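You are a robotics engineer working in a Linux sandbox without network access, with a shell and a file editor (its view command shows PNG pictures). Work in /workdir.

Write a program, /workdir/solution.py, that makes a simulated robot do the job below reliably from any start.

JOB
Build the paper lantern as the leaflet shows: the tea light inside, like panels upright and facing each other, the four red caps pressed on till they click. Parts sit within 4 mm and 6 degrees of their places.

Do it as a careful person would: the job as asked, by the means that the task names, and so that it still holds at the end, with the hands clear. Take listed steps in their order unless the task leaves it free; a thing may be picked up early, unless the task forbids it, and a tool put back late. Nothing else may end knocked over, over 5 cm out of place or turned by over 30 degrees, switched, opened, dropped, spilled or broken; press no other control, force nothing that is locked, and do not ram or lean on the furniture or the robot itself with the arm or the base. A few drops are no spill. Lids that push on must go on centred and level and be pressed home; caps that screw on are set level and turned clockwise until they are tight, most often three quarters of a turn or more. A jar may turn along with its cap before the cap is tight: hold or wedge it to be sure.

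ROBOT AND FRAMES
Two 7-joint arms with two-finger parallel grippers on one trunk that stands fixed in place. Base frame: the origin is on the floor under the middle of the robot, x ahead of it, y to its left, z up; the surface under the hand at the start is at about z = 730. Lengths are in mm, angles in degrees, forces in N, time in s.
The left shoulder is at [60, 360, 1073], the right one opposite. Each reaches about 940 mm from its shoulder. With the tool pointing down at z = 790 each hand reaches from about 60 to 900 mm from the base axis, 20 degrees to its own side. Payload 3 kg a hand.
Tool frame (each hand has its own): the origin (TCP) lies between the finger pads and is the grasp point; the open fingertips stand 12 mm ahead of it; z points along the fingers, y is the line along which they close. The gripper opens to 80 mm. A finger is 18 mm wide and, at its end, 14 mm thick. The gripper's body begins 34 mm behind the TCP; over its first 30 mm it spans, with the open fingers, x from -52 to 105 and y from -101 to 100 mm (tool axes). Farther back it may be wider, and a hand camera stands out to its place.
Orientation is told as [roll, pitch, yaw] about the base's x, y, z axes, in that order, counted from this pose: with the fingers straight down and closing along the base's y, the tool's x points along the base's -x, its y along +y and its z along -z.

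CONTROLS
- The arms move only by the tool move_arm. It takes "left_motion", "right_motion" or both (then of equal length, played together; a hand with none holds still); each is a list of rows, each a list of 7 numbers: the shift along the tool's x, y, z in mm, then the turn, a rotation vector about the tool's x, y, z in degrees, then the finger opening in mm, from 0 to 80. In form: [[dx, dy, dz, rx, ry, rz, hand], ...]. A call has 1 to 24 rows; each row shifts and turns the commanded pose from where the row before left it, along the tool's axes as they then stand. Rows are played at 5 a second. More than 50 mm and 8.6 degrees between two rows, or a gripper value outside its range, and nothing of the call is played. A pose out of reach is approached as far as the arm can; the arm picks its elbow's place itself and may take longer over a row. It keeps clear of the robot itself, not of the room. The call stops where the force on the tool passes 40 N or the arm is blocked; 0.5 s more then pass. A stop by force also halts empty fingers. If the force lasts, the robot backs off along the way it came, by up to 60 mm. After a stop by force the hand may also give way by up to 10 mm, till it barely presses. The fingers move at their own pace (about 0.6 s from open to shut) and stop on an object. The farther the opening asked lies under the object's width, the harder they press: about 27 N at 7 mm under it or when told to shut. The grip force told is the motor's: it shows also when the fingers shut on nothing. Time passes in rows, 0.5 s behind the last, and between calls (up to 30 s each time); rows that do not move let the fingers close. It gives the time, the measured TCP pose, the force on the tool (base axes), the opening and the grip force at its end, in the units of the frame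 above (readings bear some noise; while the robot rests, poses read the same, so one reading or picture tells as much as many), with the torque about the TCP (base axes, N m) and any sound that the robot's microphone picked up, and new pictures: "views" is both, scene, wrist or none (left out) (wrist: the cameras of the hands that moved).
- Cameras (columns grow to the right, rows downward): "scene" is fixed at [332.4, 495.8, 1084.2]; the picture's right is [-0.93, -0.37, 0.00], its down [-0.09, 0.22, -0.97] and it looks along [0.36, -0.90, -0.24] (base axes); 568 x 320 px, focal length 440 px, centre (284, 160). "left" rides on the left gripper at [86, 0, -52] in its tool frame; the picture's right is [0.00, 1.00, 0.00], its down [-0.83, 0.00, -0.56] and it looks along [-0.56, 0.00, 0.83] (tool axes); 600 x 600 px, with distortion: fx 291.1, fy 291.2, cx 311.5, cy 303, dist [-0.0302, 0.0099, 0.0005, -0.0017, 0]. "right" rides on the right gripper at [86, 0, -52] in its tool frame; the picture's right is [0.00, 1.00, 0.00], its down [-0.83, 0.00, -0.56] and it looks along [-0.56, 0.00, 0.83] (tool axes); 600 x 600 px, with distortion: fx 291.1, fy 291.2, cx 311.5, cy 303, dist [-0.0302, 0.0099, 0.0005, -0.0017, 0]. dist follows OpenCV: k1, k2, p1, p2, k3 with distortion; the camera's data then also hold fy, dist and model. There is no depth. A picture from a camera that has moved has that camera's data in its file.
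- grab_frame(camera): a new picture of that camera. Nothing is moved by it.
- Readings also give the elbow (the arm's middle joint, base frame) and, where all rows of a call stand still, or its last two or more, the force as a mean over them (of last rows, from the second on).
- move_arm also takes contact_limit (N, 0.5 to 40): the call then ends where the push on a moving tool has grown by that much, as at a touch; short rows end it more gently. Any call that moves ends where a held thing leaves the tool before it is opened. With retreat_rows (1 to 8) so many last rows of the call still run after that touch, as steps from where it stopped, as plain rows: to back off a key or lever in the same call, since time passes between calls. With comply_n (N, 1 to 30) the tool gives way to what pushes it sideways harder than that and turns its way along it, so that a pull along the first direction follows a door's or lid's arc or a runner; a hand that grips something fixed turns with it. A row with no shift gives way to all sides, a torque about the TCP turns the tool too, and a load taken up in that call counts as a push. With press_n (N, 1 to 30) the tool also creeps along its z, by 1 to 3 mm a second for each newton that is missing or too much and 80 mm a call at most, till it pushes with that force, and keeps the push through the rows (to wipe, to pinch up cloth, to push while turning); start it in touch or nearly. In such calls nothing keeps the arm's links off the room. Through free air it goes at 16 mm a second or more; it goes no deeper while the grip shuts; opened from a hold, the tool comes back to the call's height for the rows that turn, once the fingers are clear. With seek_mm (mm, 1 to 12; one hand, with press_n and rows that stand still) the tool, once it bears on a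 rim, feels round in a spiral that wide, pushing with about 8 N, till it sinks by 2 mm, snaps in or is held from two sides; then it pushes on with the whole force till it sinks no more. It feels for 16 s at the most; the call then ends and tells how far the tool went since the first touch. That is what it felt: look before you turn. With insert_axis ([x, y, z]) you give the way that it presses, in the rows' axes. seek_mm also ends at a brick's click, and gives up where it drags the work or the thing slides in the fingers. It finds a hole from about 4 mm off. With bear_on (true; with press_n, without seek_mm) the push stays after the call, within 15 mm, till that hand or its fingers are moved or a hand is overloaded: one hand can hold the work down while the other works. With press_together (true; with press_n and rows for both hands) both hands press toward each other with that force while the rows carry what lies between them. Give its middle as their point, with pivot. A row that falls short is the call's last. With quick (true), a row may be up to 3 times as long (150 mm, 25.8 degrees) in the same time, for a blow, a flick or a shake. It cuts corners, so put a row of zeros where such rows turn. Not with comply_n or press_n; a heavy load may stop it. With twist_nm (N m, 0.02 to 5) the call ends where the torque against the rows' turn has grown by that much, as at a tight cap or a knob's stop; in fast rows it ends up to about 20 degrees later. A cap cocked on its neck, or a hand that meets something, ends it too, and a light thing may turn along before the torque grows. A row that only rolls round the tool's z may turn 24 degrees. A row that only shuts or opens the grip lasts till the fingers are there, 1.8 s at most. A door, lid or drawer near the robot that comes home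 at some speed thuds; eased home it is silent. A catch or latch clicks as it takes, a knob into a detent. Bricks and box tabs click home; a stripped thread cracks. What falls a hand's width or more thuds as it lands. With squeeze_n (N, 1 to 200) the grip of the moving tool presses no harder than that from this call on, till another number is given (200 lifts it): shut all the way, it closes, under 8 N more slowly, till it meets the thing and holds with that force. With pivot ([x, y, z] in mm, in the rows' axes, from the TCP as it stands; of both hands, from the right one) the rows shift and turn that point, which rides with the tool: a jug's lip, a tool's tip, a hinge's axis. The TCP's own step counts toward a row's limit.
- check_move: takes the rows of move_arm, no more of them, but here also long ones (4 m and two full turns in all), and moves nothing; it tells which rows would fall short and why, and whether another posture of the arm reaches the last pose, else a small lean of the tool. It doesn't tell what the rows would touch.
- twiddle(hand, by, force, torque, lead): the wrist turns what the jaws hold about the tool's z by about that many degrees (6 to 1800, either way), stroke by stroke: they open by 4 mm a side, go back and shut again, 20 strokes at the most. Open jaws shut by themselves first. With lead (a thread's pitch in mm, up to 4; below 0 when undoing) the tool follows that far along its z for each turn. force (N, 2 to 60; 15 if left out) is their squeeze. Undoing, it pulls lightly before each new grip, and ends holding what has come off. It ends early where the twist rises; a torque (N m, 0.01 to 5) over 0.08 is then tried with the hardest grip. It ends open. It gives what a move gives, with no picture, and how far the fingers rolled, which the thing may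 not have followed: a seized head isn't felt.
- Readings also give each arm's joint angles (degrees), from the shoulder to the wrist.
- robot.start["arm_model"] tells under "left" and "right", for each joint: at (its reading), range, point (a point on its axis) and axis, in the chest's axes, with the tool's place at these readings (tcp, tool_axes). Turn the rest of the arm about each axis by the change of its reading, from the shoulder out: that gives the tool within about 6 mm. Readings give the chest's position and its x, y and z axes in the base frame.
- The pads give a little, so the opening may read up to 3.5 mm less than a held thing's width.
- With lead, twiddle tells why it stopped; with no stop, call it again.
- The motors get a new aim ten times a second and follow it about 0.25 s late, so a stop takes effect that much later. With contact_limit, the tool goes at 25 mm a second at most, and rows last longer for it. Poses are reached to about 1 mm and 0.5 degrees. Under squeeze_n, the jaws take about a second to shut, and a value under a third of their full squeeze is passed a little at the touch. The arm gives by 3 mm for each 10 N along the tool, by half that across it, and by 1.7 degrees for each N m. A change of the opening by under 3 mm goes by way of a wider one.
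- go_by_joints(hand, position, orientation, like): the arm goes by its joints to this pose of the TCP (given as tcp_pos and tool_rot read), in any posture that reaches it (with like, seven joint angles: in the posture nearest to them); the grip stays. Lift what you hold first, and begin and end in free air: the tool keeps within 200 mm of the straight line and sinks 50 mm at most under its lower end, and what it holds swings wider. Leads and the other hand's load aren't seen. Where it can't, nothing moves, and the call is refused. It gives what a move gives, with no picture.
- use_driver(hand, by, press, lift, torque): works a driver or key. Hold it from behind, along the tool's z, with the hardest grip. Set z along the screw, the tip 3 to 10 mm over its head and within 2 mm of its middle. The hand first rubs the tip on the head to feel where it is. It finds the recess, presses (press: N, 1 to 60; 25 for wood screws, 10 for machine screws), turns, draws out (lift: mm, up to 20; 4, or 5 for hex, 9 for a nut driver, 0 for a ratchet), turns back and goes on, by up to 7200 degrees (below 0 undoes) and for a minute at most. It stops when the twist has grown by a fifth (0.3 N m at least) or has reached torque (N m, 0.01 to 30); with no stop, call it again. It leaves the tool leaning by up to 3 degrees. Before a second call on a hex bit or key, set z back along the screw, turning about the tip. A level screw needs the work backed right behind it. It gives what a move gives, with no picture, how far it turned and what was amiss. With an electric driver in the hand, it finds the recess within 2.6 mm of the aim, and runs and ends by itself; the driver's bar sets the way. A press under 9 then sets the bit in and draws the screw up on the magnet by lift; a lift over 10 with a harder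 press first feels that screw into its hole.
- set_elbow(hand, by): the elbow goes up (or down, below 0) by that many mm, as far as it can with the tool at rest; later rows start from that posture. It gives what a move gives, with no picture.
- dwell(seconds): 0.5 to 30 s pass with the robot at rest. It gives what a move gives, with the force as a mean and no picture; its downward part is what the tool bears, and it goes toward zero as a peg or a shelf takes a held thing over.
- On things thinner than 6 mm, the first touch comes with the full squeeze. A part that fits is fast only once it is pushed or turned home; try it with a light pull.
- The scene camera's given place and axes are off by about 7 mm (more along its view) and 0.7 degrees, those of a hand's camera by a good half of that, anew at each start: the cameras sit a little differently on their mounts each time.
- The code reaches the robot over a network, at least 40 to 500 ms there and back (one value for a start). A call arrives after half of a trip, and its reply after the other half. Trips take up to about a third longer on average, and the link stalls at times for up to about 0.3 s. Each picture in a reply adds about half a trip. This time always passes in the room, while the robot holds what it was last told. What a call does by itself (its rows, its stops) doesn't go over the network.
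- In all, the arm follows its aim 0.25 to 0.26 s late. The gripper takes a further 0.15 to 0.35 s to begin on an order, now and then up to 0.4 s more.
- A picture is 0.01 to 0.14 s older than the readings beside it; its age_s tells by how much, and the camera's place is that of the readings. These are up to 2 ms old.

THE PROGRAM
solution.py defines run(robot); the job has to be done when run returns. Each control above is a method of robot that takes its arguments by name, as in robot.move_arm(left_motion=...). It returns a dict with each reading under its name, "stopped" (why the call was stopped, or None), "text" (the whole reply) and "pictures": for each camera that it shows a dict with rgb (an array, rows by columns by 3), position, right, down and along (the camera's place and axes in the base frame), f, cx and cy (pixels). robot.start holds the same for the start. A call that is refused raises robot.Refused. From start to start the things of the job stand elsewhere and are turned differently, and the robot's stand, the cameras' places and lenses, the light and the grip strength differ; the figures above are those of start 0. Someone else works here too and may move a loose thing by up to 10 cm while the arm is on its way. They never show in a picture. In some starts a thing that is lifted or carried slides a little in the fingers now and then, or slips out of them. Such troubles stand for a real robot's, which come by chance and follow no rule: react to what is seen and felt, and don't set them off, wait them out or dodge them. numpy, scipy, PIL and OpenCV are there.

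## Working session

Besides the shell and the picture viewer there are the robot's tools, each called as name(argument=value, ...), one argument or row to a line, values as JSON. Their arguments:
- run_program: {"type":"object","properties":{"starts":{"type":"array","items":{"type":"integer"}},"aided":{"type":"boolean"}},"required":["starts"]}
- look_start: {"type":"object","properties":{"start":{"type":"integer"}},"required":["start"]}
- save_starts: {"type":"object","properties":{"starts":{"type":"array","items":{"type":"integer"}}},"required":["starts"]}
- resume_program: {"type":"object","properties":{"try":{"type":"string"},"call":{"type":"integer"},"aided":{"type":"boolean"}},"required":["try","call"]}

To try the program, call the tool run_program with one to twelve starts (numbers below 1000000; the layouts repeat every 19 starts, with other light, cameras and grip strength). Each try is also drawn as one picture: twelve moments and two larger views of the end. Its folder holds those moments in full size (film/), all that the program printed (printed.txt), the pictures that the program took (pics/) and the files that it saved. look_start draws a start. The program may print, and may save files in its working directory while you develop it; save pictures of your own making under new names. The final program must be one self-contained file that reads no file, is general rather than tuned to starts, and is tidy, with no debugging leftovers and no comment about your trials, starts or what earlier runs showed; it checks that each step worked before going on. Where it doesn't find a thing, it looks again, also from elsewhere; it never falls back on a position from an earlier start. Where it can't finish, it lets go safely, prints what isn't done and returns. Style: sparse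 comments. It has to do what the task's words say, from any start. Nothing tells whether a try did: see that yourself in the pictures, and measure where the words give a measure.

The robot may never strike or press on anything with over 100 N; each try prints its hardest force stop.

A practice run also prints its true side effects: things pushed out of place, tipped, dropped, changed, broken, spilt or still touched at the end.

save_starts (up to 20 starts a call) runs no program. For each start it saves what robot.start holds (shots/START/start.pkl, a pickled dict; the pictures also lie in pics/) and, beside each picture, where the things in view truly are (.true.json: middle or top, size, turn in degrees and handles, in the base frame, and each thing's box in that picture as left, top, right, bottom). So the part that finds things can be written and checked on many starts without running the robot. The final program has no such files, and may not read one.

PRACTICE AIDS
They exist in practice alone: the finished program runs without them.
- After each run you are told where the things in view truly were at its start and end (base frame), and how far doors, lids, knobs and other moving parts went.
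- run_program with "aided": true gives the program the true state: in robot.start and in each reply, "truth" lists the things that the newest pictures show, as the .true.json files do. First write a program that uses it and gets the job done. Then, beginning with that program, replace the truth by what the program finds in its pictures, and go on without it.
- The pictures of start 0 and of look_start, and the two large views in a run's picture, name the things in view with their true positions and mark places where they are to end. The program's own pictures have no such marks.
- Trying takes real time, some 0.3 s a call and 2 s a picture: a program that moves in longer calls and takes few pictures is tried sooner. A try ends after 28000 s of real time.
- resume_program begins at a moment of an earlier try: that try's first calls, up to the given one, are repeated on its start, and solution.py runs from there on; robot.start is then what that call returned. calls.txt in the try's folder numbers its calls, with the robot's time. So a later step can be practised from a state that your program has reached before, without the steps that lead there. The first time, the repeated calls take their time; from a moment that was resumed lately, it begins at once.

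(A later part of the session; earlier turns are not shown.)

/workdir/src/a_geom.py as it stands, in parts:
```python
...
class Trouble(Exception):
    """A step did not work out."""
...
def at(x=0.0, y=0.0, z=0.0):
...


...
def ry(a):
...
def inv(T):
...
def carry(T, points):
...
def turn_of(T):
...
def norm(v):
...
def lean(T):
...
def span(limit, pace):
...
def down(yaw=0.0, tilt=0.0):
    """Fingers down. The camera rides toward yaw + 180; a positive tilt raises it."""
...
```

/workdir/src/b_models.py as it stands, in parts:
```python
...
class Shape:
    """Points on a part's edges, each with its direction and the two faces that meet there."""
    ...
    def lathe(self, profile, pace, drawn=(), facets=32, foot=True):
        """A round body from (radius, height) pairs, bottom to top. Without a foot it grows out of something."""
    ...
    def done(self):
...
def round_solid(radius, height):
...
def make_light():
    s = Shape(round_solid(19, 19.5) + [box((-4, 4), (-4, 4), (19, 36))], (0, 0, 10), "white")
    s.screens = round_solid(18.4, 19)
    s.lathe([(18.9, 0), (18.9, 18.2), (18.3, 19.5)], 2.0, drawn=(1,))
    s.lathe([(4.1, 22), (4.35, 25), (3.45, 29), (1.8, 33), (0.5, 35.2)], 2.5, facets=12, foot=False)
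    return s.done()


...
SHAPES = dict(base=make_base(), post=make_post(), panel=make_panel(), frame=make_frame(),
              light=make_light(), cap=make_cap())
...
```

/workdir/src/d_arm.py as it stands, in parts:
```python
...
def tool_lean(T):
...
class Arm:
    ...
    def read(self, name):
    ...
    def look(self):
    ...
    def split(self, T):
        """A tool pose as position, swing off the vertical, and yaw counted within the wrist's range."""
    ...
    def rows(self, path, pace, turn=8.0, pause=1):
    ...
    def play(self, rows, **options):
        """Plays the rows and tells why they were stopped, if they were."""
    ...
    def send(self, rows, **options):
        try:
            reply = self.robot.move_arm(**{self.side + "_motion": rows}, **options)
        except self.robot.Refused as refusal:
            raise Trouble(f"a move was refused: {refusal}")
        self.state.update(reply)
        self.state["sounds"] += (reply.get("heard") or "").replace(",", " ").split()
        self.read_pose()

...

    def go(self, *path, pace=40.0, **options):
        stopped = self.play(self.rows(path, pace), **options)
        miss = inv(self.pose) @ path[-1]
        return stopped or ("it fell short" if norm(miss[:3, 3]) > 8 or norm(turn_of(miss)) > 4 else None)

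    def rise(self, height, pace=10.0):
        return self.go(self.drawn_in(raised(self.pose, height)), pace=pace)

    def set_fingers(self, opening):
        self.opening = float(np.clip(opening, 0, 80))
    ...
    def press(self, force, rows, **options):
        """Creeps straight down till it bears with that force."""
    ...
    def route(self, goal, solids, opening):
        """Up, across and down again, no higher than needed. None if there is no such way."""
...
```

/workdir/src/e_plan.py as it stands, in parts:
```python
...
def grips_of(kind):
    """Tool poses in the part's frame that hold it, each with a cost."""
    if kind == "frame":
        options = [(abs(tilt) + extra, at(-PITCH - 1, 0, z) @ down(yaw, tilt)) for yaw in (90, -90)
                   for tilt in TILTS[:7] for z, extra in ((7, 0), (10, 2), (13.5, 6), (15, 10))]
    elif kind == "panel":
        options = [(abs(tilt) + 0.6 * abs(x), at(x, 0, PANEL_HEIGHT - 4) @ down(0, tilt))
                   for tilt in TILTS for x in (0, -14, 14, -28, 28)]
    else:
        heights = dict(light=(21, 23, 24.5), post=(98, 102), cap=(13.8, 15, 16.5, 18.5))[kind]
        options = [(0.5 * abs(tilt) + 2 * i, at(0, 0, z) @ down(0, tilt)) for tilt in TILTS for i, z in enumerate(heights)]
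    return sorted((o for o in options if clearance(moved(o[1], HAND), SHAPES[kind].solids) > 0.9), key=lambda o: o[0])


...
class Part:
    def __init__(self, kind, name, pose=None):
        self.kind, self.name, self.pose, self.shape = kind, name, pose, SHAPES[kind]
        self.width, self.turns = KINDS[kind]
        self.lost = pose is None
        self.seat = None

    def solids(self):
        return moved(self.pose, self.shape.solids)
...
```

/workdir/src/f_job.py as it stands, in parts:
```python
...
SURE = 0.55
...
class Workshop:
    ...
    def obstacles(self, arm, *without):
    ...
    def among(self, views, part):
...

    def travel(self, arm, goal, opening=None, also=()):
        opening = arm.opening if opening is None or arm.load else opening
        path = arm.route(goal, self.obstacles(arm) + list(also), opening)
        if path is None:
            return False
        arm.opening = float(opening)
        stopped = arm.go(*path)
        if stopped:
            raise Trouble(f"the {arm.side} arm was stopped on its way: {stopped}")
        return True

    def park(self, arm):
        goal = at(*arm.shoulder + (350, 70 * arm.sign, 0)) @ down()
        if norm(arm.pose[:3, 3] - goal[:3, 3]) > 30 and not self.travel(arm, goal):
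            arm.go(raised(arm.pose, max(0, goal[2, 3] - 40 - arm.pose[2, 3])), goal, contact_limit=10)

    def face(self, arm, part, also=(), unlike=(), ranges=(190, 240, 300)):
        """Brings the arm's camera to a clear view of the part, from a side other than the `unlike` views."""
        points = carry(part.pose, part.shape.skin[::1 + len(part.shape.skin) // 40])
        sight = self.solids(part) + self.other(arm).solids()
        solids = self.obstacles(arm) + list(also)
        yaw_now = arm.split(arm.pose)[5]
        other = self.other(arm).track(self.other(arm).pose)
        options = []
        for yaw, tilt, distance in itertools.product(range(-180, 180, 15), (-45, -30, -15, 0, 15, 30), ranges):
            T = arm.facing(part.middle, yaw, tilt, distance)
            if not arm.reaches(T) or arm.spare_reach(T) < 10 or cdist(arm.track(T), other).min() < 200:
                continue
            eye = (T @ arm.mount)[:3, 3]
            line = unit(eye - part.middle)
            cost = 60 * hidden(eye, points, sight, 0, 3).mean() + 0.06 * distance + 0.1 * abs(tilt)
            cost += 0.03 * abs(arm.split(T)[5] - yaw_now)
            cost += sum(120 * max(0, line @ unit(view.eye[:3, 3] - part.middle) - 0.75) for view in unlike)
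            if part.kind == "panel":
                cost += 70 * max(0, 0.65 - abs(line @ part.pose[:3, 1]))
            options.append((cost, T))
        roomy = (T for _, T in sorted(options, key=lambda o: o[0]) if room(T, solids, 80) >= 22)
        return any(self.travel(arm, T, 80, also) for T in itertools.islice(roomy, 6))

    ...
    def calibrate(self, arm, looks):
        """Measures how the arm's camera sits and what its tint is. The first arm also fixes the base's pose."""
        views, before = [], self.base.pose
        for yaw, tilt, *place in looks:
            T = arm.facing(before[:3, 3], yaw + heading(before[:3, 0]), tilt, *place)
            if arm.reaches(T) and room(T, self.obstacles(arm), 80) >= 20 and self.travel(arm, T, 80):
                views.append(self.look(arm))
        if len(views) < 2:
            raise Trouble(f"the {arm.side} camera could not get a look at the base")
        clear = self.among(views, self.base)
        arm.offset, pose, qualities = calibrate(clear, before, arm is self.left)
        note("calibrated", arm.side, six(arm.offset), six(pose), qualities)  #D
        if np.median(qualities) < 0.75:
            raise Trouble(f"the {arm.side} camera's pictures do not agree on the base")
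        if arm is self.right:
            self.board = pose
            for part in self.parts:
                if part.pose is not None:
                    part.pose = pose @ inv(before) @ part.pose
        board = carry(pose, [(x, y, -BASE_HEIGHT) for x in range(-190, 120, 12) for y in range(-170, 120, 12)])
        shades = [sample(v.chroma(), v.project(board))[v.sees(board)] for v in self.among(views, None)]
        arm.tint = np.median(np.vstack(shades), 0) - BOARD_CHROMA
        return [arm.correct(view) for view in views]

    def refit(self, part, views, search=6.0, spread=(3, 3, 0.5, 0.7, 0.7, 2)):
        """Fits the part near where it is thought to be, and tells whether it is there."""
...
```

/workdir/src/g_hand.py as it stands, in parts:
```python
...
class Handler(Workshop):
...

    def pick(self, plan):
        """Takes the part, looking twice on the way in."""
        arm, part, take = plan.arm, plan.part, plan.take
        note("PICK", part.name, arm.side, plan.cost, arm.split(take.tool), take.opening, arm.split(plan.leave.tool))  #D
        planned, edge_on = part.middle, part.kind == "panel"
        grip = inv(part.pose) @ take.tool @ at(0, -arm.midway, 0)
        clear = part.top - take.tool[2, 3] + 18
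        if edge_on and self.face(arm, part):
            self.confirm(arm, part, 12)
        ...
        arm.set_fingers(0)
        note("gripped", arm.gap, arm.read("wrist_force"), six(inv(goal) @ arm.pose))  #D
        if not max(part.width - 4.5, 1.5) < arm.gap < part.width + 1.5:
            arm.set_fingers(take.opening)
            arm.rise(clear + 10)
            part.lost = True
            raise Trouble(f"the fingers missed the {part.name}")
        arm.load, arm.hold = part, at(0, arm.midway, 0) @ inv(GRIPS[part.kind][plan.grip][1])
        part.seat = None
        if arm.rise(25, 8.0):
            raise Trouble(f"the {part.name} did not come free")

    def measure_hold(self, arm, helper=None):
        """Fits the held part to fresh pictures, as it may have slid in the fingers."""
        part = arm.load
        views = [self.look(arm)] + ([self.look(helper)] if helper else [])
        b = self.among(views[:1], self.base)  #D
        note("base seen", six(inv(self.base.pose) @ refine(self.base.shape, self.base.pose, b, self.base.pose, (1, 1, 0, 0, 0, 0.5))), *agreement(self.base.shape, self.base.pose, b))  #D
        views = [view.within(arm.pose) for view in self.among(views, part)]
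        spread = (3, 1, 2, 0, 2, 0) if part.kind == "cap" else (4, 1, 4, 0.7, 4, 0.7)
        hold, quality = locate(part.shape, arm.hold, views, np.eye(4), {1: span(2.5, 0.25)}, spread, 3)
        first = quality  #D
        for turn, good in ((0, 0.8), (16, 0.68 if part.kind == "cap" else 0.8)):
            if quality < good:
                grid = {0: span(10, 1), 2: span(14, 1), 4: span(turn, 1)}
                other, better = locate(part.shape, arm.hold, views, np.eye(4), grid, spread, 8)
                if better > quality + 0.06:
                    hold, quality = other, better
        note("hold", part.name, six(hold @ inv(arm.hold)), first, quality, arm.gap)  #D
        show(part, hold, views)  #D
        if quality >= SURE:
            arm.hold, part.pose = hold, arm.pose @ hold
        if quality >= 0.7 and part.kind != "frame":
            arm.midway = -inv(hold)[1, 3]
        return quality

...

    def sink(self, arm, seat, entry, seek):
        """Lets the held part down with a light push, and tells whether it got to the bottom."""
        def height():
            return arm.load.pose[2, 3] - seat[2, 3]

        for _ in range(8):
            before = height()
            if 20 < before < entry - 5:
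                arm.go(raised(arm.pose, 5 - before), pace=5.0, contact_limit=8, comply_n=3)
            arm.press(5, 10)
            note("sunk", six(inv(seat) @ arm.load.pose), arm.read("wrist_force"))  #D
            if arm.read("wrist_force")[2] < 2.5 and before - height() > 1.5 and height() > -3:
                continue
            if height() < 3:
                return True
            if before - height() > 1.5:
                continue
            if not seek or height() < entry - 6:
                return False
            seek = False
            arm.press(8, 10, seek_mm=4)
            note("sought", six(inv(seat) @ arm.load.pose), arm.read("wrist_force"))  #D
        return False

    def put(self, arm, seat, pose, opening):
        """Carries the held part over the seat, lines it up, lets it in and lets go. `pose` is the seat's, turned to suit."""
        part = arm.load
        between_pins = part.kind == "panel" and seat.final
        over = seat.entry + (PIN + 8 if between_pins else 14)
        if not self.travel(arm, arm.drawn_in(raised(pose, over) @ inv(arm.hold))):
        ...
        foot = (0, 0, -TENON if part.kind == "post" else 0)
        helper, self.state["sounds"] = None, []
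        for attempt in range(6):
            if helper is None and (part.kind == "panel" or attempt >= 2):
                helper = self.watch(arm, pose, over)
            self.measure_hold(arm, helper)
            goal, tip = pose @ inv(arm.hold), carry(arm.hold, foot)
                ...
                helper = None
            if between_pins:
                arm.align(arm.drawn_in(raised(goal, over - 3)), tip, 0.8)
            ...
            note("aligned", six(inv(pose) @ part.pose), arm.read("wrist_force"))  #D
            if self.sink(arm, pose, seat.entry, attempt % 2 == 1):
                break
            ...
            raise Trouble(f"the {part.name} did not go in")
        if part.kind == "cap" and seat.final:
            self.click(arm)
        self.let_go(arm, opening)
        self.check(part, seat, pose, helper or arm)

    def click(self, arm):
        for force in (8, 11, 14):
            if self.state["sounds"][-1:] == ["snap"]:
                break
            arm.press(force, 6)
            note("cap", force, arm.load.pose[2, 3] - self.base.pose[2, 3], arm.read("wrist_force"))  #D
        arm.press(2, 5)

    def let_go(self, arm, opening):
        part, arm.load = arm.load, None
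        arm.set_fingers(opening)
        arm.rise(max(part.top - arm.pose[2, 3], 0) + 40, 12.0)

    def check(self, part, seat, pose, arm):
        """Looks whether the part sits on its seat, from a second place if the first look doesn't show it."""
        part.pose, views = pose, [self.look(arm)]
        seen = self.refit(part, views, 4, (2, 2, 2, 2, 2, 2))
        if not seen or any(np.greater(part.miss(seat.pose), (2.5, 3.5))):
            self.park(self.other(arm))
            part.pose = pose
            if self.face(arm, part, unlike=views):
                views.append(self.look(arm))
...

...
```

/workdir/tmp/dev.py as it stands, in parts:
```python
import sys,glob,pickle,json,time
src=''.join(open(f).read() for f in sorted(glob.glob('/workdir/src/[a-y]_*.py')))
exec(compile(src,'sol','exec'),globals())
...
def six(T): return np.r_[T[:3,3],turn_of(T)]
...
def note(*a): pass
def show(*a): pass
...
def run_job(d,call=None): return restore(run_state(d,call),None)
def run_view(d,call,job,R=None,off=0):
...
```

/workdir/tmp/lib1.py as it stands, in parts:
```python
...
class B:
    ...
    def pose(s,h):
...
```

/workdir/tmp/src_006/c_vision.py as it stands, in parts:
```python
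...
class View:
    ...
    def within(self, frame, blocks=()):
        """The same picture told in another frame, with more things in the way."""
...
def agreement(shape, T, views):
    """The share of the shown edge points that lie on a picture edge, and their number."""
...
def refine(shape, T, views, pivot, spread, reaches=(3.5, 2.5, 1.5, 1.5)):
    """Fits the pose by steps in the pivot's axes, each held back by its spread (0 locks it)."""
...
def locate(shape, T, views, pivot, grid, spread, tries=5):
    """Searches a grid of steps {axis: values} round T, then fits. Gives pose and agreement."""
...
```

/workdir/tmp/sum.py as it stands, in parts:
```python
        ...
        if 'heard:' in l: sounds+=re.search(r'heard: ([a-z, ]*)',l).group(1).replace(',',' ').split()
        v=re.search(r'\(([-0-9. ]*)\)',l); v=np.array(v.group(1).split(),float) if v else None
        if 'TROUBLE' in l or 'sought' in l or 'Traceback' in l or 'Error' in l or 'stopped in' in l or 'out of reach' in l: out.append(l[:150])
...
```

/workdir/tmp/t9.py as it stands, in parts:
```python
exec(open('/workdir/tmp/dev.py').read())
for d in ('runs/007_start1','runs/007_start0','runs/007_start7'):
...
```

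```bash
cd /workdir && python3 tmp/rep.py runs/007_start1 283 296; grep -n "PICK\|hold" runs/007_start1/log.txt | cut -c1-150; ls runs/007_start1/film
```

```text
283 left 1 [0.8 0.2 2.7] 17.0 {'comply_n': 5} 459.1 [757.8, 85.9, 866.1] [-2.3, -15.2, -89.0] F [0.9, -0.7, 0.7] gap 16.9 0.1  
284 left 5 [ 5.2  0.3 19.2] 17.0 {'contact_limit': 5} 460.9 [757.8, 86.1, 845.8] [-2.3, -15.2, -89.0] F [-1.1, -0.3, 1.0] gap 16.9 0.0  
285 left 1 [ 0.4 -0.4  2.1] 17.0 {'comply_n': 5} 462.0 [757.7, 86.2, 844.0] [-2.3, -15.2, -89.0] F [1.1, 0.4, -0.6] gap 16.9 0.0  
286 left 1 [-0.2 -0.4  0.4] 17.0 {'comply_n': 5} 463.0 [756.8, 85.7, 843.9] [-2.2, -15.2, -89.0] F [-0.8, -0.5, 1.0] gap 16.9 0.1  
287 left 1 [0.2 0.5 0.1] 17.0 {'comply_n': 5} 464.1 [758.2, 85.8, 844.0] [-2.2, -15.2, -89.0] F [-0.1, 0.1, 0.1] gap 16.9 0.1  
288 left 1 [ 0.2 -0.9  0.3] 17.0 {'comply_n': 5} 465.1 [756.1, 85.4, 843.4] [-2.3, -15.2, -89.0] F [-0.5, -0.5, 0.5] gap 16.9 0.1  
289 left 1 [ 0.4  1.2 -0.5] 17.0 {'comply_n': 5} 466.1 [757.6, 86.3, 843.5] [-2.3, -15.2, -89.0] F [0.2, -0.7, 0.9] gap 16.9 0.0  
290 left 3 [0. 0. 0.] 0.0 {} 468.0 [757.5, 86.3, 843.7] [-2.2, -14.7, -89.1] F [-0.1, -0.6, 0.9] gap 3.5 43.9  
291 left 5 [ -6.3  -0.9 -24.2] 0.0 {} 469.8 [758.3, 85.2, 869.3] [-2.2, -14.7, -89.0] F [0.0, -0.5, 0.1] gap 3.5 43.9  
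292 check_move
293 left 22 [-142.  -169.1 -107. ] 0.0 {} 473.8 [729.3, -30.1, 1024.3] [-0.8, -10.0, -40.8] F [0.3, -2.0, 0.3] gap 0.0 34.0 stopped in row 14 (left hand): the held thing left the tool; 
294 left 3 [0. 0. 0.] 0.0 {} 475.2 [730.5, -27.5, 1023.8] [-0.7, -10.0, -40.8] F [0.1, 0.4, 0.0] gap 0.0 33.8  
295 check_move
296 left 18 [446.6 297.3 -99.8] 0.0 {} 480.1 [411.1, 429.9, 1074.6] [-0.1, 0.1, -0.1] F [0.1, 0.2, 0.0] gap 0.0 34.5  
23:46 73s PICK tea light right 0.28 (519.2 -353.1 760.1 -0.6 0.6 -0.6) 51 (705.2 -179.0 785.5 0.0 -0.0 15.1)
27:61 124s hold tea light (-1.8 1.2 0.4 0.3 -0.6 0.0) 0.69 0.69 34.80
32:71 138s PICK post right 1.12 (753.0 -34.0 856.9 0.3 -0.0 0.3) 33 (757.3 -230.9 862.5 0.0 -0.0 0.1)
36:86 159s hold post (-0.4 1.0 -0.2 0.1 -0.0 0.0) 0.87 0.87 19.60
42:94 172s PICK post right 1.21 (700.8 -34.0 857.0 0.1 -0.1 -0.2) 33 (653.3 -231.1 862.5 0.0 -0.0 0.1)
46:109 194s hold post (-0.0 -0.0 0.3 -0.3 -0.3 0.1) 0.84 0.84 19.70
52:117 208s PICK post right 1.44 (648.7 -34.1 857.1 0.0 -0.1 -0.1) 33 (757.1 -126.9 862.5 0.0 -0.0 0.1)
56:137 234s hold post (-0.4 0.0 0.5 0.1 0.3 -0.1) 0.86 0.86 20.00
62:145 247s PICK post right 1.58 (596.7 -34.2 856.9 0.0 -0.0 0.4) 33 (653.1 -127.1 862.5 0.0 -0.0 0.1)
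66:159 267s hold post (0.4 -0.0 0.2 -0.6 0.1 -0.1) 0.84 0.84 19.70
72:173 287s PICK blossom panel right 4.09 (695.6 86.1 843.5 -0.0 -1.1 89.6) 17 (653.1 -179.0 869.5 0.0 -0.0 89.4)
75:177 292s PICK blossom panel right 4.18 (699.9 85.5 843.5 -0.0 -1.4 90.0) 17 (653.1 -179.0 869.5 0.0 -0.0 89.4)
80:186 302s PICK blossom panel right 4.60 (699.8 85.9 843.4 -0.2 -0.4 90.0) 17 (653.1 -179.0 869.5 0.0 -0.0 89.4)
85:195 314s PICK blossom panel right 5.56 (700.0 86.4 843.3 -0.0 0.2 90.0) 17 (653.1 -179.0 869.5 0.0 -0.0 89.4)
89:212 340s hold blossom panel (1.2 0.2 -0.3 -0.1 -0.8 -0.4) 0.86 0.86 3.10
95:229 369s PICK blossom panel right 4.30 (583.0 85.6 843.5 -0.0 2.2 89.5) 17 (757.7 -179.1 869.5 0.0 0.0 90.1)
99:248 396s hold blossom panel (1.1 -0.2 0.1 0.0 -0.2 -0.1) 0.83 0.83 3.20
104:261 422s hold blossom panel (0.3 0.1 4.0 -0.3 -0.4 -0.3) 0.74 0.85 3.10
110:277 451s PICK wave panel left 35.71 (757.4 86.6 843.7 -15.1 2.0 -89.9) 17 (705.6 -127.0 869.5 -0.0 -15.0 -0.1)
120:303 490s PICK wave panel right 30.76 (875.5 -395.7 845.1 2.4 -12.5 -0.1) 17 (691.2 -231.0 869.5 0.0 -15.0 0.1)
123:307 496s PICK wave panel right 31.82 (880.8 -394.5 845.1 1.8 -12.6 -0.3) 17 (691.2 -231.0 869.5 0.0 -15.0 0.1)
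166:352 599s PICK wave panel right 2.48 (641.2 85.8 843.5 -0.0 2.2 90.0) 17 (705.2 -231.0 869.5 0.0 -0.0 0.1)
170:376 633s hold wave panel (0.2 -0.3 0.0 -0.0 -0.2 -0.0) 0.85 0.85 3.30
176:395 665s PICK wave panel right 40.23 (873.3 -394.0 845.5 1.6 -12.2 -0.4) 17 (579.7 57.8 843.5 15.0 0.0 90.1)
00_0s.png
01_28s.png
02_67s.png
03_115s.png
04_146s.png
05_206s.png
06_258s.png
07_360s.png
08_445s.png
09_556s.png
10_770s.png
11_831s.png
```

View /workdir/runs/007_start1/film.png

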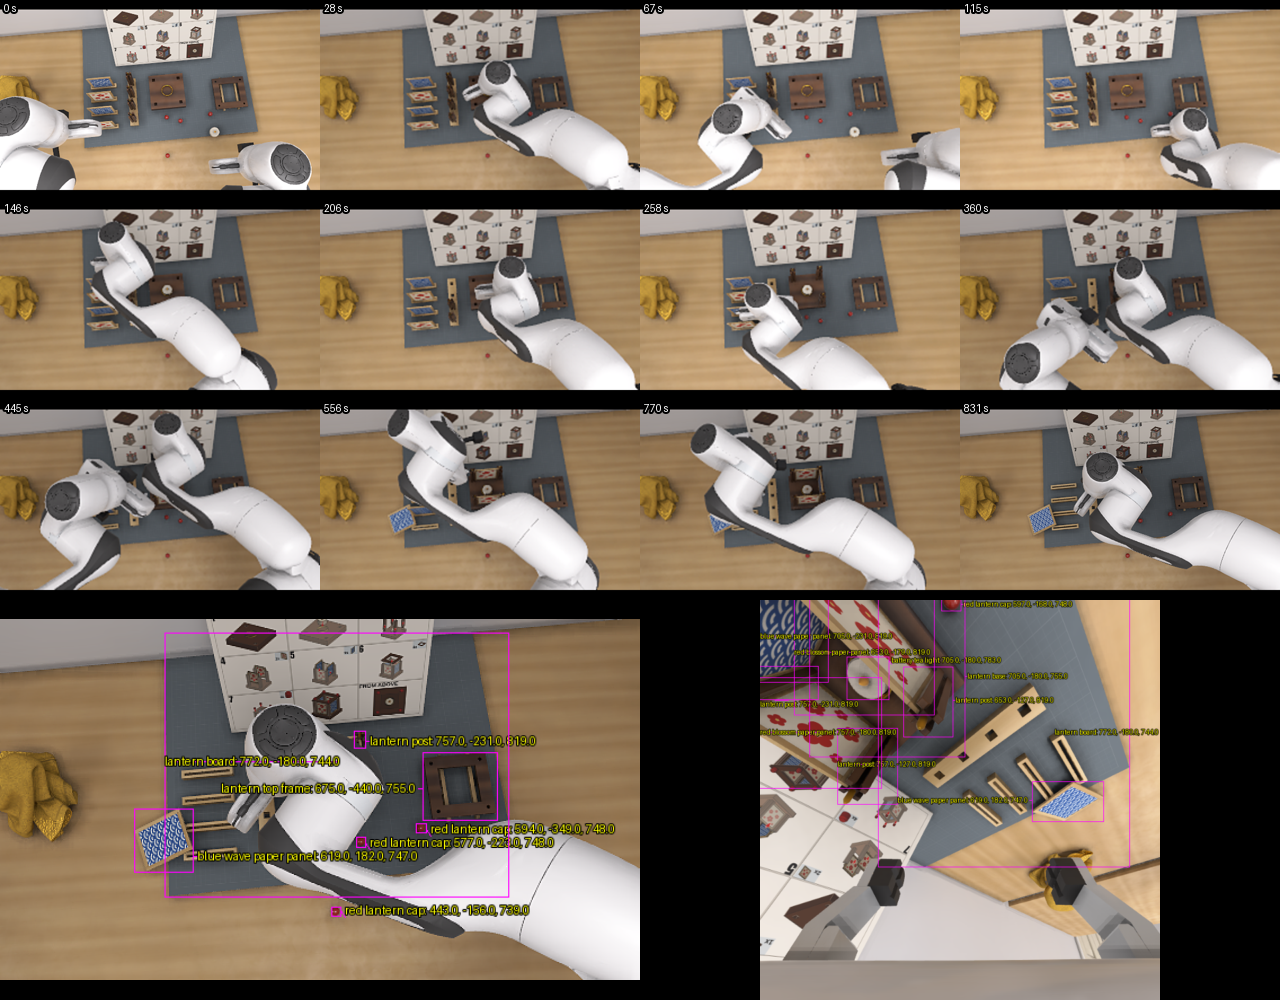

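```bash
cd /workdir && python3 - <<'E'
exec(open('tmp/dev.py').read())
R=load_replies('runs/008_start10')
for i in (226,227,228,229):
    n,kw,r=R[i]; print(i,n,r['text'][:700].replace('\n',' | ') if i>=228 else '')
    if n=='move_arm': print(np.array(list(kw.values())[0]).round(1)[[0,5,10,-2,-1]] if len(list(kw.values())[0])>11 else np.array(list(kw.values())[0]).round(1))
E
grep -n "PICK cap\|hold cap" runs/008_start15/log.txt | cut -c1-150
```

```text
226 check_move 
227 move_arm 
[[ -0.2   1.6 -38.9   0.    0.    0.    0. ]
 [ 33.  -21.7  -1.1   0.3   0.   -0.    0. ]
 [ 33.1 -21.6  -0.4   0.3   0.   -0.    0. ]
 [  0.    0.   20.    0.    0.    0.    0. ]
 [  0.    0.    0.    0.    0.    0.    0. ]]
228 check_move every row is in reach
229 move_arm t: 315.6 | left_tcp_pos: [640.9, -61.3, 1072.0] | left_tool_rot: [-0.1, -29.5, -44.7] | left_wrist_force: [-0.9, -0.1, 0.3] | left_wrist_torque: [-0.03, 0.0, -0.02] | left_finger_gap: 80.3 | left_gripper_force: 0.0 | left_joint angles: [-5.3, 23.6, 44.5, 105.0, -20.8, 29.7, 3.3] | left_elbow: [246.6, 319.5, 1338.1] | right_tcp_pos: [757.1, -179.8, 1002.8] | right_tool_rot: [-0.2, 0.0, 89.8] | right_wrist_force: [-0.8, -0.2, 0.2] | right_wrist_torque: [0.0, -0.03, 0.0] | right_finger_gap: 3.4 | right_gripper_force: 24.0 | right_joint angles: [-16.1, 42.3, 43.5, 78.0, -29.4, 70.8, -60.5] | right_elbow: [321.1, -380.1, 1267.1] | left joints allow a turn about the tool's z of: [80.0, -30.0] | chest position: [0.1, -0.2, 1072.8] | ch
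[[ -0.   -0.1  -7.5  -0.    0.   -0.   80. ]
 [-21.9 -31.6   4.4   1.2  -1.8   3.2  80. ]
 [-28.4 -23.9  10.9   0.6  -2.    3.2  80. ]
 [-31.4 -15.   17.    0.   -2.1   3.2  80. ]
 [  0.    0.    0.    0.    0.    0.   80. ]]
23:46 59s PICK cap right 11.98 (816.1 -125.4 754.0 -0.6 -7.7 0.5) 30.40 (535.3 -219.9 753.4 2.6 -9.7 15.0)
28:64 110s hold cap (-1.6 -0.2 0.2 0.0 -0.0 0.0) 0.78 0.78 16.90
139:373 508s PICK cap right 0.49 (789.1 -440.6 752.6 -0.1 0.8 0.2) 30.40 (653.5 -231.9 896.2 0.0 -0.0 15.0)
144:386 522s hold cap (2.3 -0.0 -1.8 0.0 -0.3 0.0) 0.84 0.84 17.20
148:397 533s hold cap (0.3 0.0 -0.2 0.0 -0.2 0.0) 0.83 0.83 17.20
155:408 563s hold cap (-2.1 0.1 1.1 0.0 -0.1 0.0) 0.80 0.80 16.80
161:418 577s PICK cap right 7.73 (582.5 -109.0 753.5 -0.6 -4.5 0.7) 30.40 (757.9 -127.7 897.4 1.3 -4.8 15.0)
166:431 591s hold cap (-0.9 -0.0 -0.6 0.0 -0.1 0.0) 0.85 0.85 17.10
172:442 603s PICK cap right 14.40 (596.8 -265.3 753.7 10.6 -3.7 75.0) 30.40 (758.1 -231.8 897.4 2.6 -9.7 15.0)
177:462 625s hold cap (-1.9 -0.1 0.7 0.0 0.3 0.0) 0.91 0.91 16.80
183:472 636s PICK cap right 0.29 (533.3 -220.6 753.1 0.0 0.3 15.2) 30.40 (653.6 -127.7 896.2 0.0 -0.0 15.0)
188:485 650s hold cap (-0.5 0.3 0.2 0.0 -0.0 0.0) 0.85 0.85 16.70
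```

```bash
cd /workdir && cat > tmp/t10.py <<'E'
exec(open('/workdir/tmp/dev.py').read())
import re
kind=sys.argv[1]; name={'cap':'cap','light':'tea light'}[kind]
for d in sorted(glob.glob('/workdir/runs/00[78]_*')):
    R=load_replies(d); L=open(d+'/log.txt').read().splitlines(); pick=None; out=[]
    for l in L:
        if 'PICK' in l: pick=l if 'PICK '+name in l else None; first=True
        elif pick and ' hold ' in l and first:
            first=False; call=int(l.split()[0]); job=run_job(d,call)
            take=np.array(re.findall(r'\(([-0-9. ]*)\)',pick)[0].split(),float)
            g=next(i for i in range(call,0,-1) if R[i][0]=='move_arm' and list(R[i][1].values())[0][-1][6]>0 and 'comply_n' in R[i][1])
            side=R[call][1]['camera']; arm=getattr(job,side)
            v=run_view(d,call,job,R)
            tilt=math.degrees(math.atan2(v.tool[2,0],-v.tool[2,2]))
            tilt=5*round(tilt/5)
            floor=job.floor(take[None,:3])[0]
            hs=dict(light=(21,23,24.5),cap=(13.8,15,16.5,18.5))[kind]; z=min(hs,key=lambda h:abs(take[2]-floor-h))
            hold=at(0,arm.midway,0)@inv(at(0,0,z)@down(0,-tilt))
            if lean(v.tool@hold)>3: hold=at(0,arm.midway,0)@inv(at(0,0,z)@down(0,tilt))
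            vs=[v.within(v.tool)]; sh=SHAPES[kind]
            piv=hold.copy(); piv[:3,3]=0; piv=piv@ry(180)
            a,qa=locate(sh,hold,vs,piv,{1:span(2.5,.25),2:np.arange(0,6.)},(0,1,3,0,2,0),3)
            b,qb=locate(sh,hold,vs,piv,{1:span(2.5,.25)},(3,1,2,0,2,0),3)
            f=lambda T:' '.join('%.1f'%x for x in six(inv(piv)@T@inv(hold)@piv)[[0,2,4]])
            out.append('[%s q%.2f | %s q%.2f]'%(f(a),qa,f(b),qb))
    print(d[-8:],*out)
E
python3 tmp/t10.py cap; python3 tmp/t10.py light
```

```text
Traceback (most recent call last):
  File "/workdir/tmp/t10.py", line 16, in <module>
    floor=job.floor(take[None,:3])[0]
          ~~~~~~~~~^^^^^^^^^^^^^^^
  File "sol", line 952, in floor
AttributeError: 'Builder' object has no attribute 'board'
Traceback (most recent call last):
  File "/workdir/tmp/t10.py", line 16, in <module>
    floor=job.floor(take[None,:3])[0]
          ~~~~~~~~~^^^^^^^^^^^^^^^
  File "sol", line 952, in floor
AttributeError: 'Builder' object has no attribute 'board'
```

```bash
cd /workdir && sed -i 's/00\[78\]_/008_/' tmp/t10.py && python3 tmp/t10.py cap; python3 tmp/t10.py light
```

```text
_start10 [-0.0 -0.6 -0.6 q0.87 | 1.9 -0.8 0.0 q0.88] [0.0 -1.4 -0.1 q0.72 | -1.5 -0.5 0.2 q0.87] [0.0 -0.1 -0.1 q0.50 | -0.2 -0.7 -0.1 q0.48] [0.0 -0.1 -0.2 q0.80 | -0.1 0.0 -0.2 q0.80]
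_start11 [-0.0 -0.1 -0.1 q0.74 | -0.1 0.0 -0.0 q0.74] [0.0 0.3 0.1 q0.45 | -5.1 1.1 0.9 q0.69] [0.0 -0.4 0.0 q0.79 | -0.7 -0.0 0.1 q0.83] [-0.0 1.4 -0.0 q0.43 | -0.5 0.0 -0.0 q0.35]
_start12 [-0.0 -0.7 -0.4 q0.78 | -1.3 0.2 0.1 q0.81] [0.0 1.3 -0.0 q0.74 | 2.1 -0.3 -0.1 q0.67] [0.0 -0.7 0.3 q0.88 | 0.0 -0.7 0.3 q0.89] [0.0 -0.2 0.0 q0.48 | -3.4 1.2 -0.0 q0.62] [-0.0 -1.0 -0.0 q0.82 | -0.3 -0.8 -0.3 q0.83]
_start13 [-0.0 0.3 -0.4 q0.46 | 0.5 0.2 -0.1 q0.43] [0.0 -0.3 -0.2 q0.81 | -0.7 0.2 0.2 q0.84] [0.0 -0.7 0.1 q0.60 | -1.9 0.3 0.3 q0.77] [0.0 0.4 -0.2 q0.74 | 1.3 -0.3 -0.4 q0.81]
_start14 [0.0 -0.2 0.0 q0.46 | 0.3 -0.3 -0.1 q0.48] [0.0 0.3 -0.2 q0.42 | -4.7 1.4 0.6 q0.65] [0.0 -0.2 -0.0 q0.44 | -0.0 -0.4 -0.1 q0.53] [0.0 -0.4 -0.0 q0.80 | 0.8 -0.8 -0.2 q0.83]
_start15 [-0.0 -1.0 0.3 q0.69 | -1.8 -0.0 -0.1 q0.79] [0.0 0.3 0.0 q0.87 | 2.3 -1.8 -0.3 q0.84] [0.0 -1.1 -0.2 q0.83 | -0.9 -0.6 -0.1 q0.85] [-0.0 -0.3 -0.1 q0.66 | -2.0 0.4 0.3 q0.91] [0.0 -1.3 -0.4 q0.78 | -0.8 -0.8 -0.3 q0.83]
8_start2 [0.0 -0.3 0.3 q0.76 | -1.5 1.0 -0.2 q0.86] [0.0 -0.5 0.1 q0.81 | 0.6 -1.1 0.1 q0.81] [0.0 -0.8 0.4 q0.85 | 0.1 -0.9 0.5 q0.86] [0.0 -0.3 0.2 q0.83 | -0.8 0.3 0.1 q0.86] [0.0 -1.1 0.0 q0.73 | 0.5 -1.4 -0.0 q0.74]
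8_start4 [0.0 1.1 -0.5 q0.66 | 0.9 0.3 0.1 q0.69] [0.0 2.4 0.3 q0.84 | -0.1 -0.5 0.0 q0.33] [0.0 0.3 -0.1 q0.83 | 0.4 -0.1 -0.1 q0.78] [0.0 -0.3 0.1 q0.64 | 1.1 -1.2 0.3 q0.78]
8_start5 [0.0 -0.1 -0.1 q0.86 | 0.1 -0.2 -0.2 q0.86] [0.0 -0.6 0.2 q0.71 | -1.4 0.3 -0.1 q0.82] [0.0 -0.2 -0.5 q0.85 | 0.8 -0.2 0.1 q0.89] [0.0 -1.1 0.2 q0.86 | -0.1 -1.0 0.2 q0.86] [0.0 0.2 0.1 q0.86 | 0.4 -0.1 0.3 q0.87]
8_start6 [-0.0 0.4 0.1 q0.61 | 3.4 -0.9 -0.9 q0.79] [0.0 -1.4 0.3 q0.82 | -0.5 -1.0 0.1 q0.85] [0.0 -0.1 0.2 q0.81 | -0.3 0.1 0.3 q0.81] [0.0 0.4 0.0 q0.73 | 2.1 -0.6 -0.1 q0.83]
8_start8 [0.0 -0.9 -0.4 q0.83 | -4.2 1.5 -0.0 q0.71] [0.0 -0.7 -0.0 q0.78 | -0.8 -0.1 0.2 q0.81] [0.0 -1.1 -0.6 q0.79 | -1.0 -0.4 -0.3 q0.85] [-0.0 -0.5 0.6 q0.85 | 0.4 -0.8 0.6 q0.86] [0.0 -0.5 0.6 q0.85 | 0.3 -0.7 0.5 q0.85] [0.0 -0.0 0.2 q0.78 | 2.9 -2.4 -0.1 q0.74]
8_start9 [0.0 -0.3 0.1 q0.84 | 0.3 -0.5 0.0 q0.86] [0.0 -0.1 0.4 q0.81 | 0.4 -0.5 0.4 q0.83] [0.0 -1.1 -0.0 q0.81 | -0.3 -0.9 0.0 q0.81] [-0.0 -0.3 -0.1 q0.62 | 1.6 -1.1 -0.1 q0.69]
_start10 [-0.0 -0.6 0.7 q0.68 | -0.8 0.1 0.2 q0.66]
_start11 [-0.0 -0.1 0.0 q0.63 | -1.6 1.0 -0.9 q0.68]
_start12 [0.0 2.0 0.3 q0.33 | 1.0 -0.3 -0.1 q0.34]
_start13 [-0.0 -0.6 0.6 q0.61 | -1.1 0.1 0.2 q0.66]
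_start14 [0.0 -0.5 -0.1 q0.59 | -0.9 0.0 -0.6 q0.63]
_start15 [0.0 0.0 0.2 q0.67 | -1.3 0.9 -0.5 q0.70]
8_start2 [0.0 0.2 -0.2 q0.62 | -0.9 0.9 -0.8 q0.67]
8_start4 [0.0 -0.3 0.6 q0.61 | -0.0 -0.2 0.5 q0.61]
8_start5 [0.0 -0.0 0.2 q0.66 | -1.8 1.0 -0.7 q0.65]
8_start6 [0.0 -0.8 0.1 q0.67 | -0.3 -0.6 -0.1 q0.67]
8_start8 [0.0 -0.7 0.9 q0.64 | -1.3 0.2 0.1 q0.70]
8_start9 [-0.0 -0.2 0.0 q0.59 | -1.6 0.9 -0.7 q0.68]
```

```bash
cd /workdir && python3 tmp/mont.py tmp/a.png 4 0.8 0 runs/008_start15/fit_0386_*.jpg runs/008_start15/fit_0462_*.jpg runs/008_start15/fit_0485_*.jpg runs/008_start8/fit_0544_*.jpg runs/008_start14/fit_0060_*.jpg runs/008_start4/fit_0060_*.jpg runs/008_start10/fit_0062_*.jpg runs/008_start5/fit_0063_*.jpg
```

```text
(no output)
```

View /workdir/tmp/a.png

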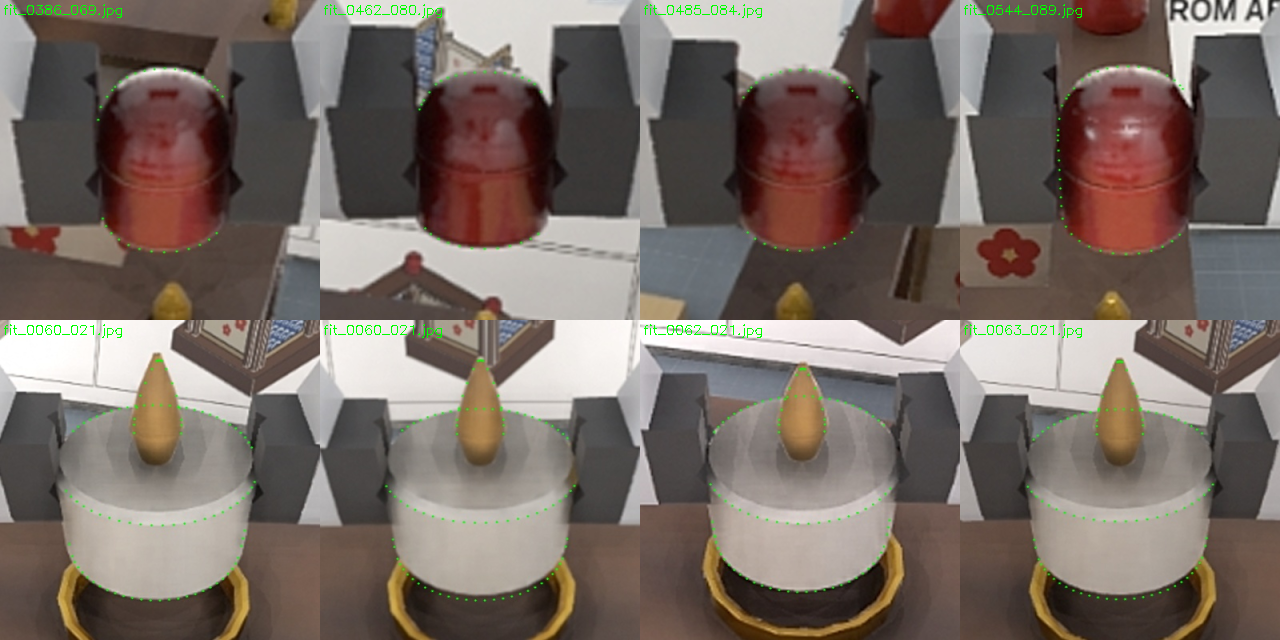

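```bash
cd /workdir && cp -r src tmp/src_008 && python3 - <<'E'
import re
def sub(f,a,b):
    s=open('/workdir/src/'+f).read(); assert s.count(a)==1,(f,a,s.count(a)); open('/workdir/src/'+f,'w').write(s.replace(a,b))
sub('b_models.py','''    s.screens = round_solid(18.4, 19)
    s.lathe([(18.9, 0), (18.9, 18.2), (18.3, 19.5)], 2.0, drawn=(1,))''','''    s.screens = round_solid(18.4, 19) + round_solid(3.5, 31)
    s.lathe([(18.9, 0), (18.9, 18.2), (18, 19.5)], 2.0, drawn=(2,))''')
E
python3 tmp/t10.py light
```

```text
_start10 [0.0 -1.0 1.5 q0.63 | -2.6 0.8 0.2 q0.87]
_start11 [0.0 -0.5 1.0 q0.62 | -1.8 0.5 0.2 q0.86]
_start12 [-0.0 -0.4 1.8 q0.42 | 0.4 -0.7 1.9 q0.44]
_start13 [0.0 -1.1 1.8 q0.77 | -0.7 -0.6 1.6 q0.83]
_start14 [0.0 -1.0 0.9 q0.77 | -0.7 -0.6 0.6 q0.79]
_start15 [0.0 -0.4 1.2 q0.66 | -1.7 0.6 0.4 q0.87]
8_start2 [0.0 -0.3 0.8 q0.71 | -1.2 0.5 0.3 q0.86]
8_start4 [0.0 -0.7 1.4 q0.55 | -2.2 0.6 0.4 q0.82]
8_start5 [0.0 -0.4 1.1 q0.61 | -2.1 0.7 0.2 q0.83]
8_start6 [0.0 -1.3 0.9 q0.77 | -0.0 -1.2 0.9 q0.77]
8_start8 [0.0 -1.2 1.9 q0.75 | -1.3 -0.3 1.3 q0.84]
8_start9 [0.0 -0.7 0.9 q0.62 | -1.6 0.3 0.2 q0.80]
```

```bash
cd /workdir && cat > tmp/t11.py <<'E'
exec(open('/workdir/tmp/dev.py').read())
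import re
def cases(kind):
    name={'cap':'cap','light':'tea light'}[kind]
    for d in sorted(glob.glob('/workdir/runs/008_*')):
        R=load_replies(d); L=open(d+'/log.txt').read().splitlines(); pick=None
        for l in L:
            if 'PICK' in l: pick=l if 'PICK '+name in l else None; first=True
            elif pick and ' hold ' in l and first:
                first=False; call=int(l.split()[0]); job=run_job(d,call)
                take=np.array(re.findall(r'\(([-0-9. ]*)\)',pick)[0].split(),float)
                side=R[call][1]['camera']; arm=getattr(job,side); v=run_view(d,call,job,R)
                if tool_lean(v.tool)>2: continue
                floor=job.floor(take[None,:3])[0]
                z=min(dict(light=(21,23,24.5),cap=(13.8,15,16.5,18.5))[kind],key=lambda h:abs(take[2]-floor-h))
                yield v.within(v.tool),at(0,arm.midway,0)@inv(at(0,0,z)@down())
def light(p):
    s = Shape(round_solid(19, 19.5), (0, 0, 10), "white"); s.screens = round_solid(18.4, 19) + round_solid(3.5, 31)
    s.lathe([(p[0], 0), (p[0], p[1]), (p[2], p[3])], 2.0, drawn=(2,))
    s.lathe([(4.1, 22), (4.35, 25), (3.45, 29), (1.8, 33), (0.5, p[4])], 2.5, facets=12, foot=False); return s.done()
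def cap(p):
    s = Shape(round_solid(9, 18), (0, 0, 9), "red"); s.lathe([(p[0], 0), (p[0], 11.5), (p[1], 14.5), (p[2], 16.6), (p[3], p[4])], 1.5); return s.done()
for kind,make,p in (('light',light,[18.9,18.2,18,19.5,35.2]),('cap',cap,[8.6,8.2,6.7,2.5,18])):
    C=list(cases(kind))[:16]; p=np.array(p)
    def f(p):
        s=make(p); Q=[];Z=[]
        for v,h in C:
            T=refine(s,h,[v],np.eye(4),(0.15,1,1,0,0,0),(3.5,1.5)); Q.append(agreement(s,T,[v])[0]); Z.append((T-h)[2,3])
        return np.mean(Q),np.median(Z)
    best=f(p); print(kind,len(C),best)
    for st in (0.6,0.3,0.3):
        for i in range(len(p)):
            for sg in (1,-1):
                q=p.copy(); q[i]+=sg*st; r=f(q)
                if r[0]>best[0]+.002: p,best=q,r; break
        print(p,best)
E
python3 tmp/t11.py
```

```text
light 12 (np.float64(0.4860803264995039), np.float64(-0.48030581095044056))
[18.3 18.2 17.4 19.5 35.2] (np.float64(0.6814979997155038), np.float64(-0.4859738192647409))
[18.3 18.2 17.4 19.5 35.2] (np.float64(0.6814979997155038), np.float64(-0.4859738192647409))
[18.3 18.2 17.4 19.5 35.2] (np.float64(0.6814979997155038), np.float64(-0.4859738192647409))
cap 16 (np.float64(0.5958271944323756), np.float64(-0.25710647571722056))
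[ 8.6  8.2  6.7  2.5 18. ] (np.float64(0.5958271944323756), np.float64(-0.25710647571722056))
[ 8.3  8.5  7.   2.5 18. ] (np.float64(0.6257624029816666), np.float64(-0.06197363730834837))
[ 8.3  8.8  7.   2.5 18. ] (np.float64(0.6330690391487404), np.float64(-0.05167417664809193))
```

```bash
cd /workdir && cat > tmp/ed.py <<'E'
def sub(f,a,b):
    s=open('/workdir/src/'+f).read(); assert s.count(a)==1,(f,a[:60],s.count(a)); open('/workdir/src/'+f,'w').write(s.replace(a,b))
def between(f,a,b,new):
    s=open('/workdir/src/'+f).read(); assert s.count(a)==1,(f,a,s.count(a)); i=s.index(a); j=s.index(b,i+len(a)) if b else len(s)
    open('/workdir/src/'+f,'w').write(s[:i]+new+s[j:])
E
python3 - <<'E'
exec(open('/workdir/tmp/ed.py').read())
sub('b_models.py','[(18.9, 0), (18.9, 18.2), (18, 19.5)]','[(18.7, 0), (18.7, 18.2), (17.8, 19.5)]')
between('d_arm.py','    def go(self','    def rise','''    def go(self, *path, pace=40.0, **options):
        for way in (path, path[-1:]):
            stopped = self.play(self.rows(way, pace), **options)
            miss = inv(self.pose) @ path[-1]
            if stopped or norm(miss[:3, 3]) < 8 and norm(turn_of(miss)) < 4:
                return stopped
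        return "it fell short"

''')
sub('e_plan.py','((7, 0), (10, 2), (13.5, 6), (15, 10))','((4, 0), (7, 2), (10, 4), (13.5, 8), (15, 12))')
sub('e_plan.py','PANEL_HEIGHT - 4','PANEL_HEIGHT - 8')
sub('e_plan.py','post=(98, 102)','post=(96, 99, 102)')
between('f_job.py','    def travel(','    def park','''    def travel(self, arm, goal, opening=None):
        """Moves the hand clear of all known things, and tells whether it got there."""
        opening = arm.opening if opening is None or arm.load else opening
        path = arm.route(goal, self.obstacles(arm), opening)
        if path is None:
            return False
        arm.opening = float(opening)
        stopped = arm.go(*path)
        note("travel stopped", arm.side, stopped) if stopped else 0  #D
        return not stopped

''')
sub('f_job.py','def face(self, arm, part, also=(), unlike','def face(self, arm, part, unlike')
sub('f_job.py','self.obstacles(arm) + list(also)\n        yaw_now','self.obstacles(arm)\n        yaw_now')
sub('f_job.py','self.travel(arm, T, 80, also)','self.travel(arm, T, 80)')
between('g_hand.py','    def measure_hold','    def sink','''    def measure_hold(self, arm, watched):
        """Fits the held part to fresh pictures, as it may have slid in the fingers. The other hand may watch too."""
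        part, helper, views = arm.load, self.other(arm), []
        if watched and self.face(helper, part, ranges=(240, 300, 360)):
            views.append(self.look(helper))
        views.append(self.look(arm))
        self.park(helper)
        self.confirm_base(views)
        views = [view.within(arm.pose) for view in self.among(views, part)]
        sag = ry(math.degrees(math.atan2(-arm.pose[2, 0], -arm.pose[2, 2])))
        spread, good = (4, 1, 4, 0.7, 4, 0.7), 0.8
        if part.kind == "cap":
            # One camera can hardly tell how far off a cap is, and things slide downward.
            spread, good = (2 if watched else 0.25, 1, 3, 0, 2, 0), 0.62
        hold, quality = locate(part.shape, arm.hold, views, sag, {1: span(2.5, 0.25), 2: np.arange(5.0)}, spread, 4)
        first = quality  #D
        for turn in (0, 16):
            if quality < good:
                grid = {0: span(10, 1), 2: np.arange(-8.0, 25), 4: span(turn, 1)}
                other, better = locate(part.shape, arm.hold, views, sag, grid, spread, 8)
                if better > quality + 0.06:
                    hold, quality = other, better
        note("hold", part.name, six(hold @ inv(arm.hold)), first, quality, arm.gap)  #D
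        show(part, hold, views)  #D
        if quality >= SURE:
            arm.hold, part.pose = hold, arm.pose @ hold
        if quality >= 0.7 and part.kind != "frame":
            arm.midway = -inv(hold)[1, 3]

''')
between('g_hand.py','        helper, self.state["sounds"] = None, []','            if between_pins:','''        for attempt in range(6):
            self.measure_hold(arm, part.kind == "panel" or attempt > 0)
            goal, tip = pose @ inv(arm.hold), carry(arm.hold, foot)
''')
sub('g_hand.py','attempt % 2 == 1','attempt in (2, 4)')
between('g_hand.py','        if part.kind == "cap" and seat.final:','    def let_go','''        if part.kind == "cap" and seat.final:
            self.click(arm, part, (8, 11, 14))
        self.let_go(arm, opening)
        self.check(arm, part, seat, pose)

    def click(self, arm, cap, forces):
        """Presses harder and harder till the cap is heard to snap, then eases off."""
        for force in forces:
            self.listen(cap)
            if not cap.clicked:
                arm.press(force, 6)
                note("cap", force, arm.pose[2, 3] - self.base.pose[2, 3], arm.read("wrist_force"))  #D
        arm.press(2, 5)
        self.listen(cap)

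    def listen(self, cap=None):
        """A snap is the cap at hand going home. A pop may be any cap coming loose."""
        for sound in self.state["sounds"]:
            if sound == "snap" and cap:
                cap.clicked = True
            elif sound == "pop":
                for other in self.caps:
                    other.clicked = False
        self.state["sounds"] = []

''')
between('g_hand.py','    def check(','        seen = self.refit(part, views, 4','''    def check(self, arm, part, seat, pose):
        """Looks whether the part sits on its seat, from a second place if the first look doesn't show it."""
        part.pose = pose
        if part.kind == "panel":
            self.face(arm, part)
        views = [self.look(arm)]
''')
sub('g_hand.py','''            self.park(self.other(arm))
            part.pose = pose
''','''            part.pose = pose
''')
sub('g_hand.py','''        part.seat = None
        if arm.rise''','''        part.seat, part.clicked = None, False
        self.listen()
        if arm.rise''')
sub('e_plan.py','''        self.seat = None

    def solids''','''        self.seat, self.clicked = None, False

    def solids''')
sub('g_hand.py','''    def pick(self''','''    def confirm_base(self, views):
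        quality, shown = agreement(self.base.shape, self.base.pose, self.among(views, self.base))
        note("base seen", quality, shown)  #D
        if shown >= 25 and quality < 0.4:
            self.base.lost = True
            raise Trouble("the base is not where it was")

    def pick(self''')
E
grep -n "def find" -A18 src/f_job.py | head -5
```

```text
93:    def find_base(self):
94-        arm, shape = self.right, self.base.shape
95-        for ahead, aside in ((500, 130), (480, -80), (430, 330), (380, 130)):
96-            if not self.travel(arm, at(*arm.shoulder + (ahead, aside, 10)) @ down(0, 12), 80):
97-                continue
```

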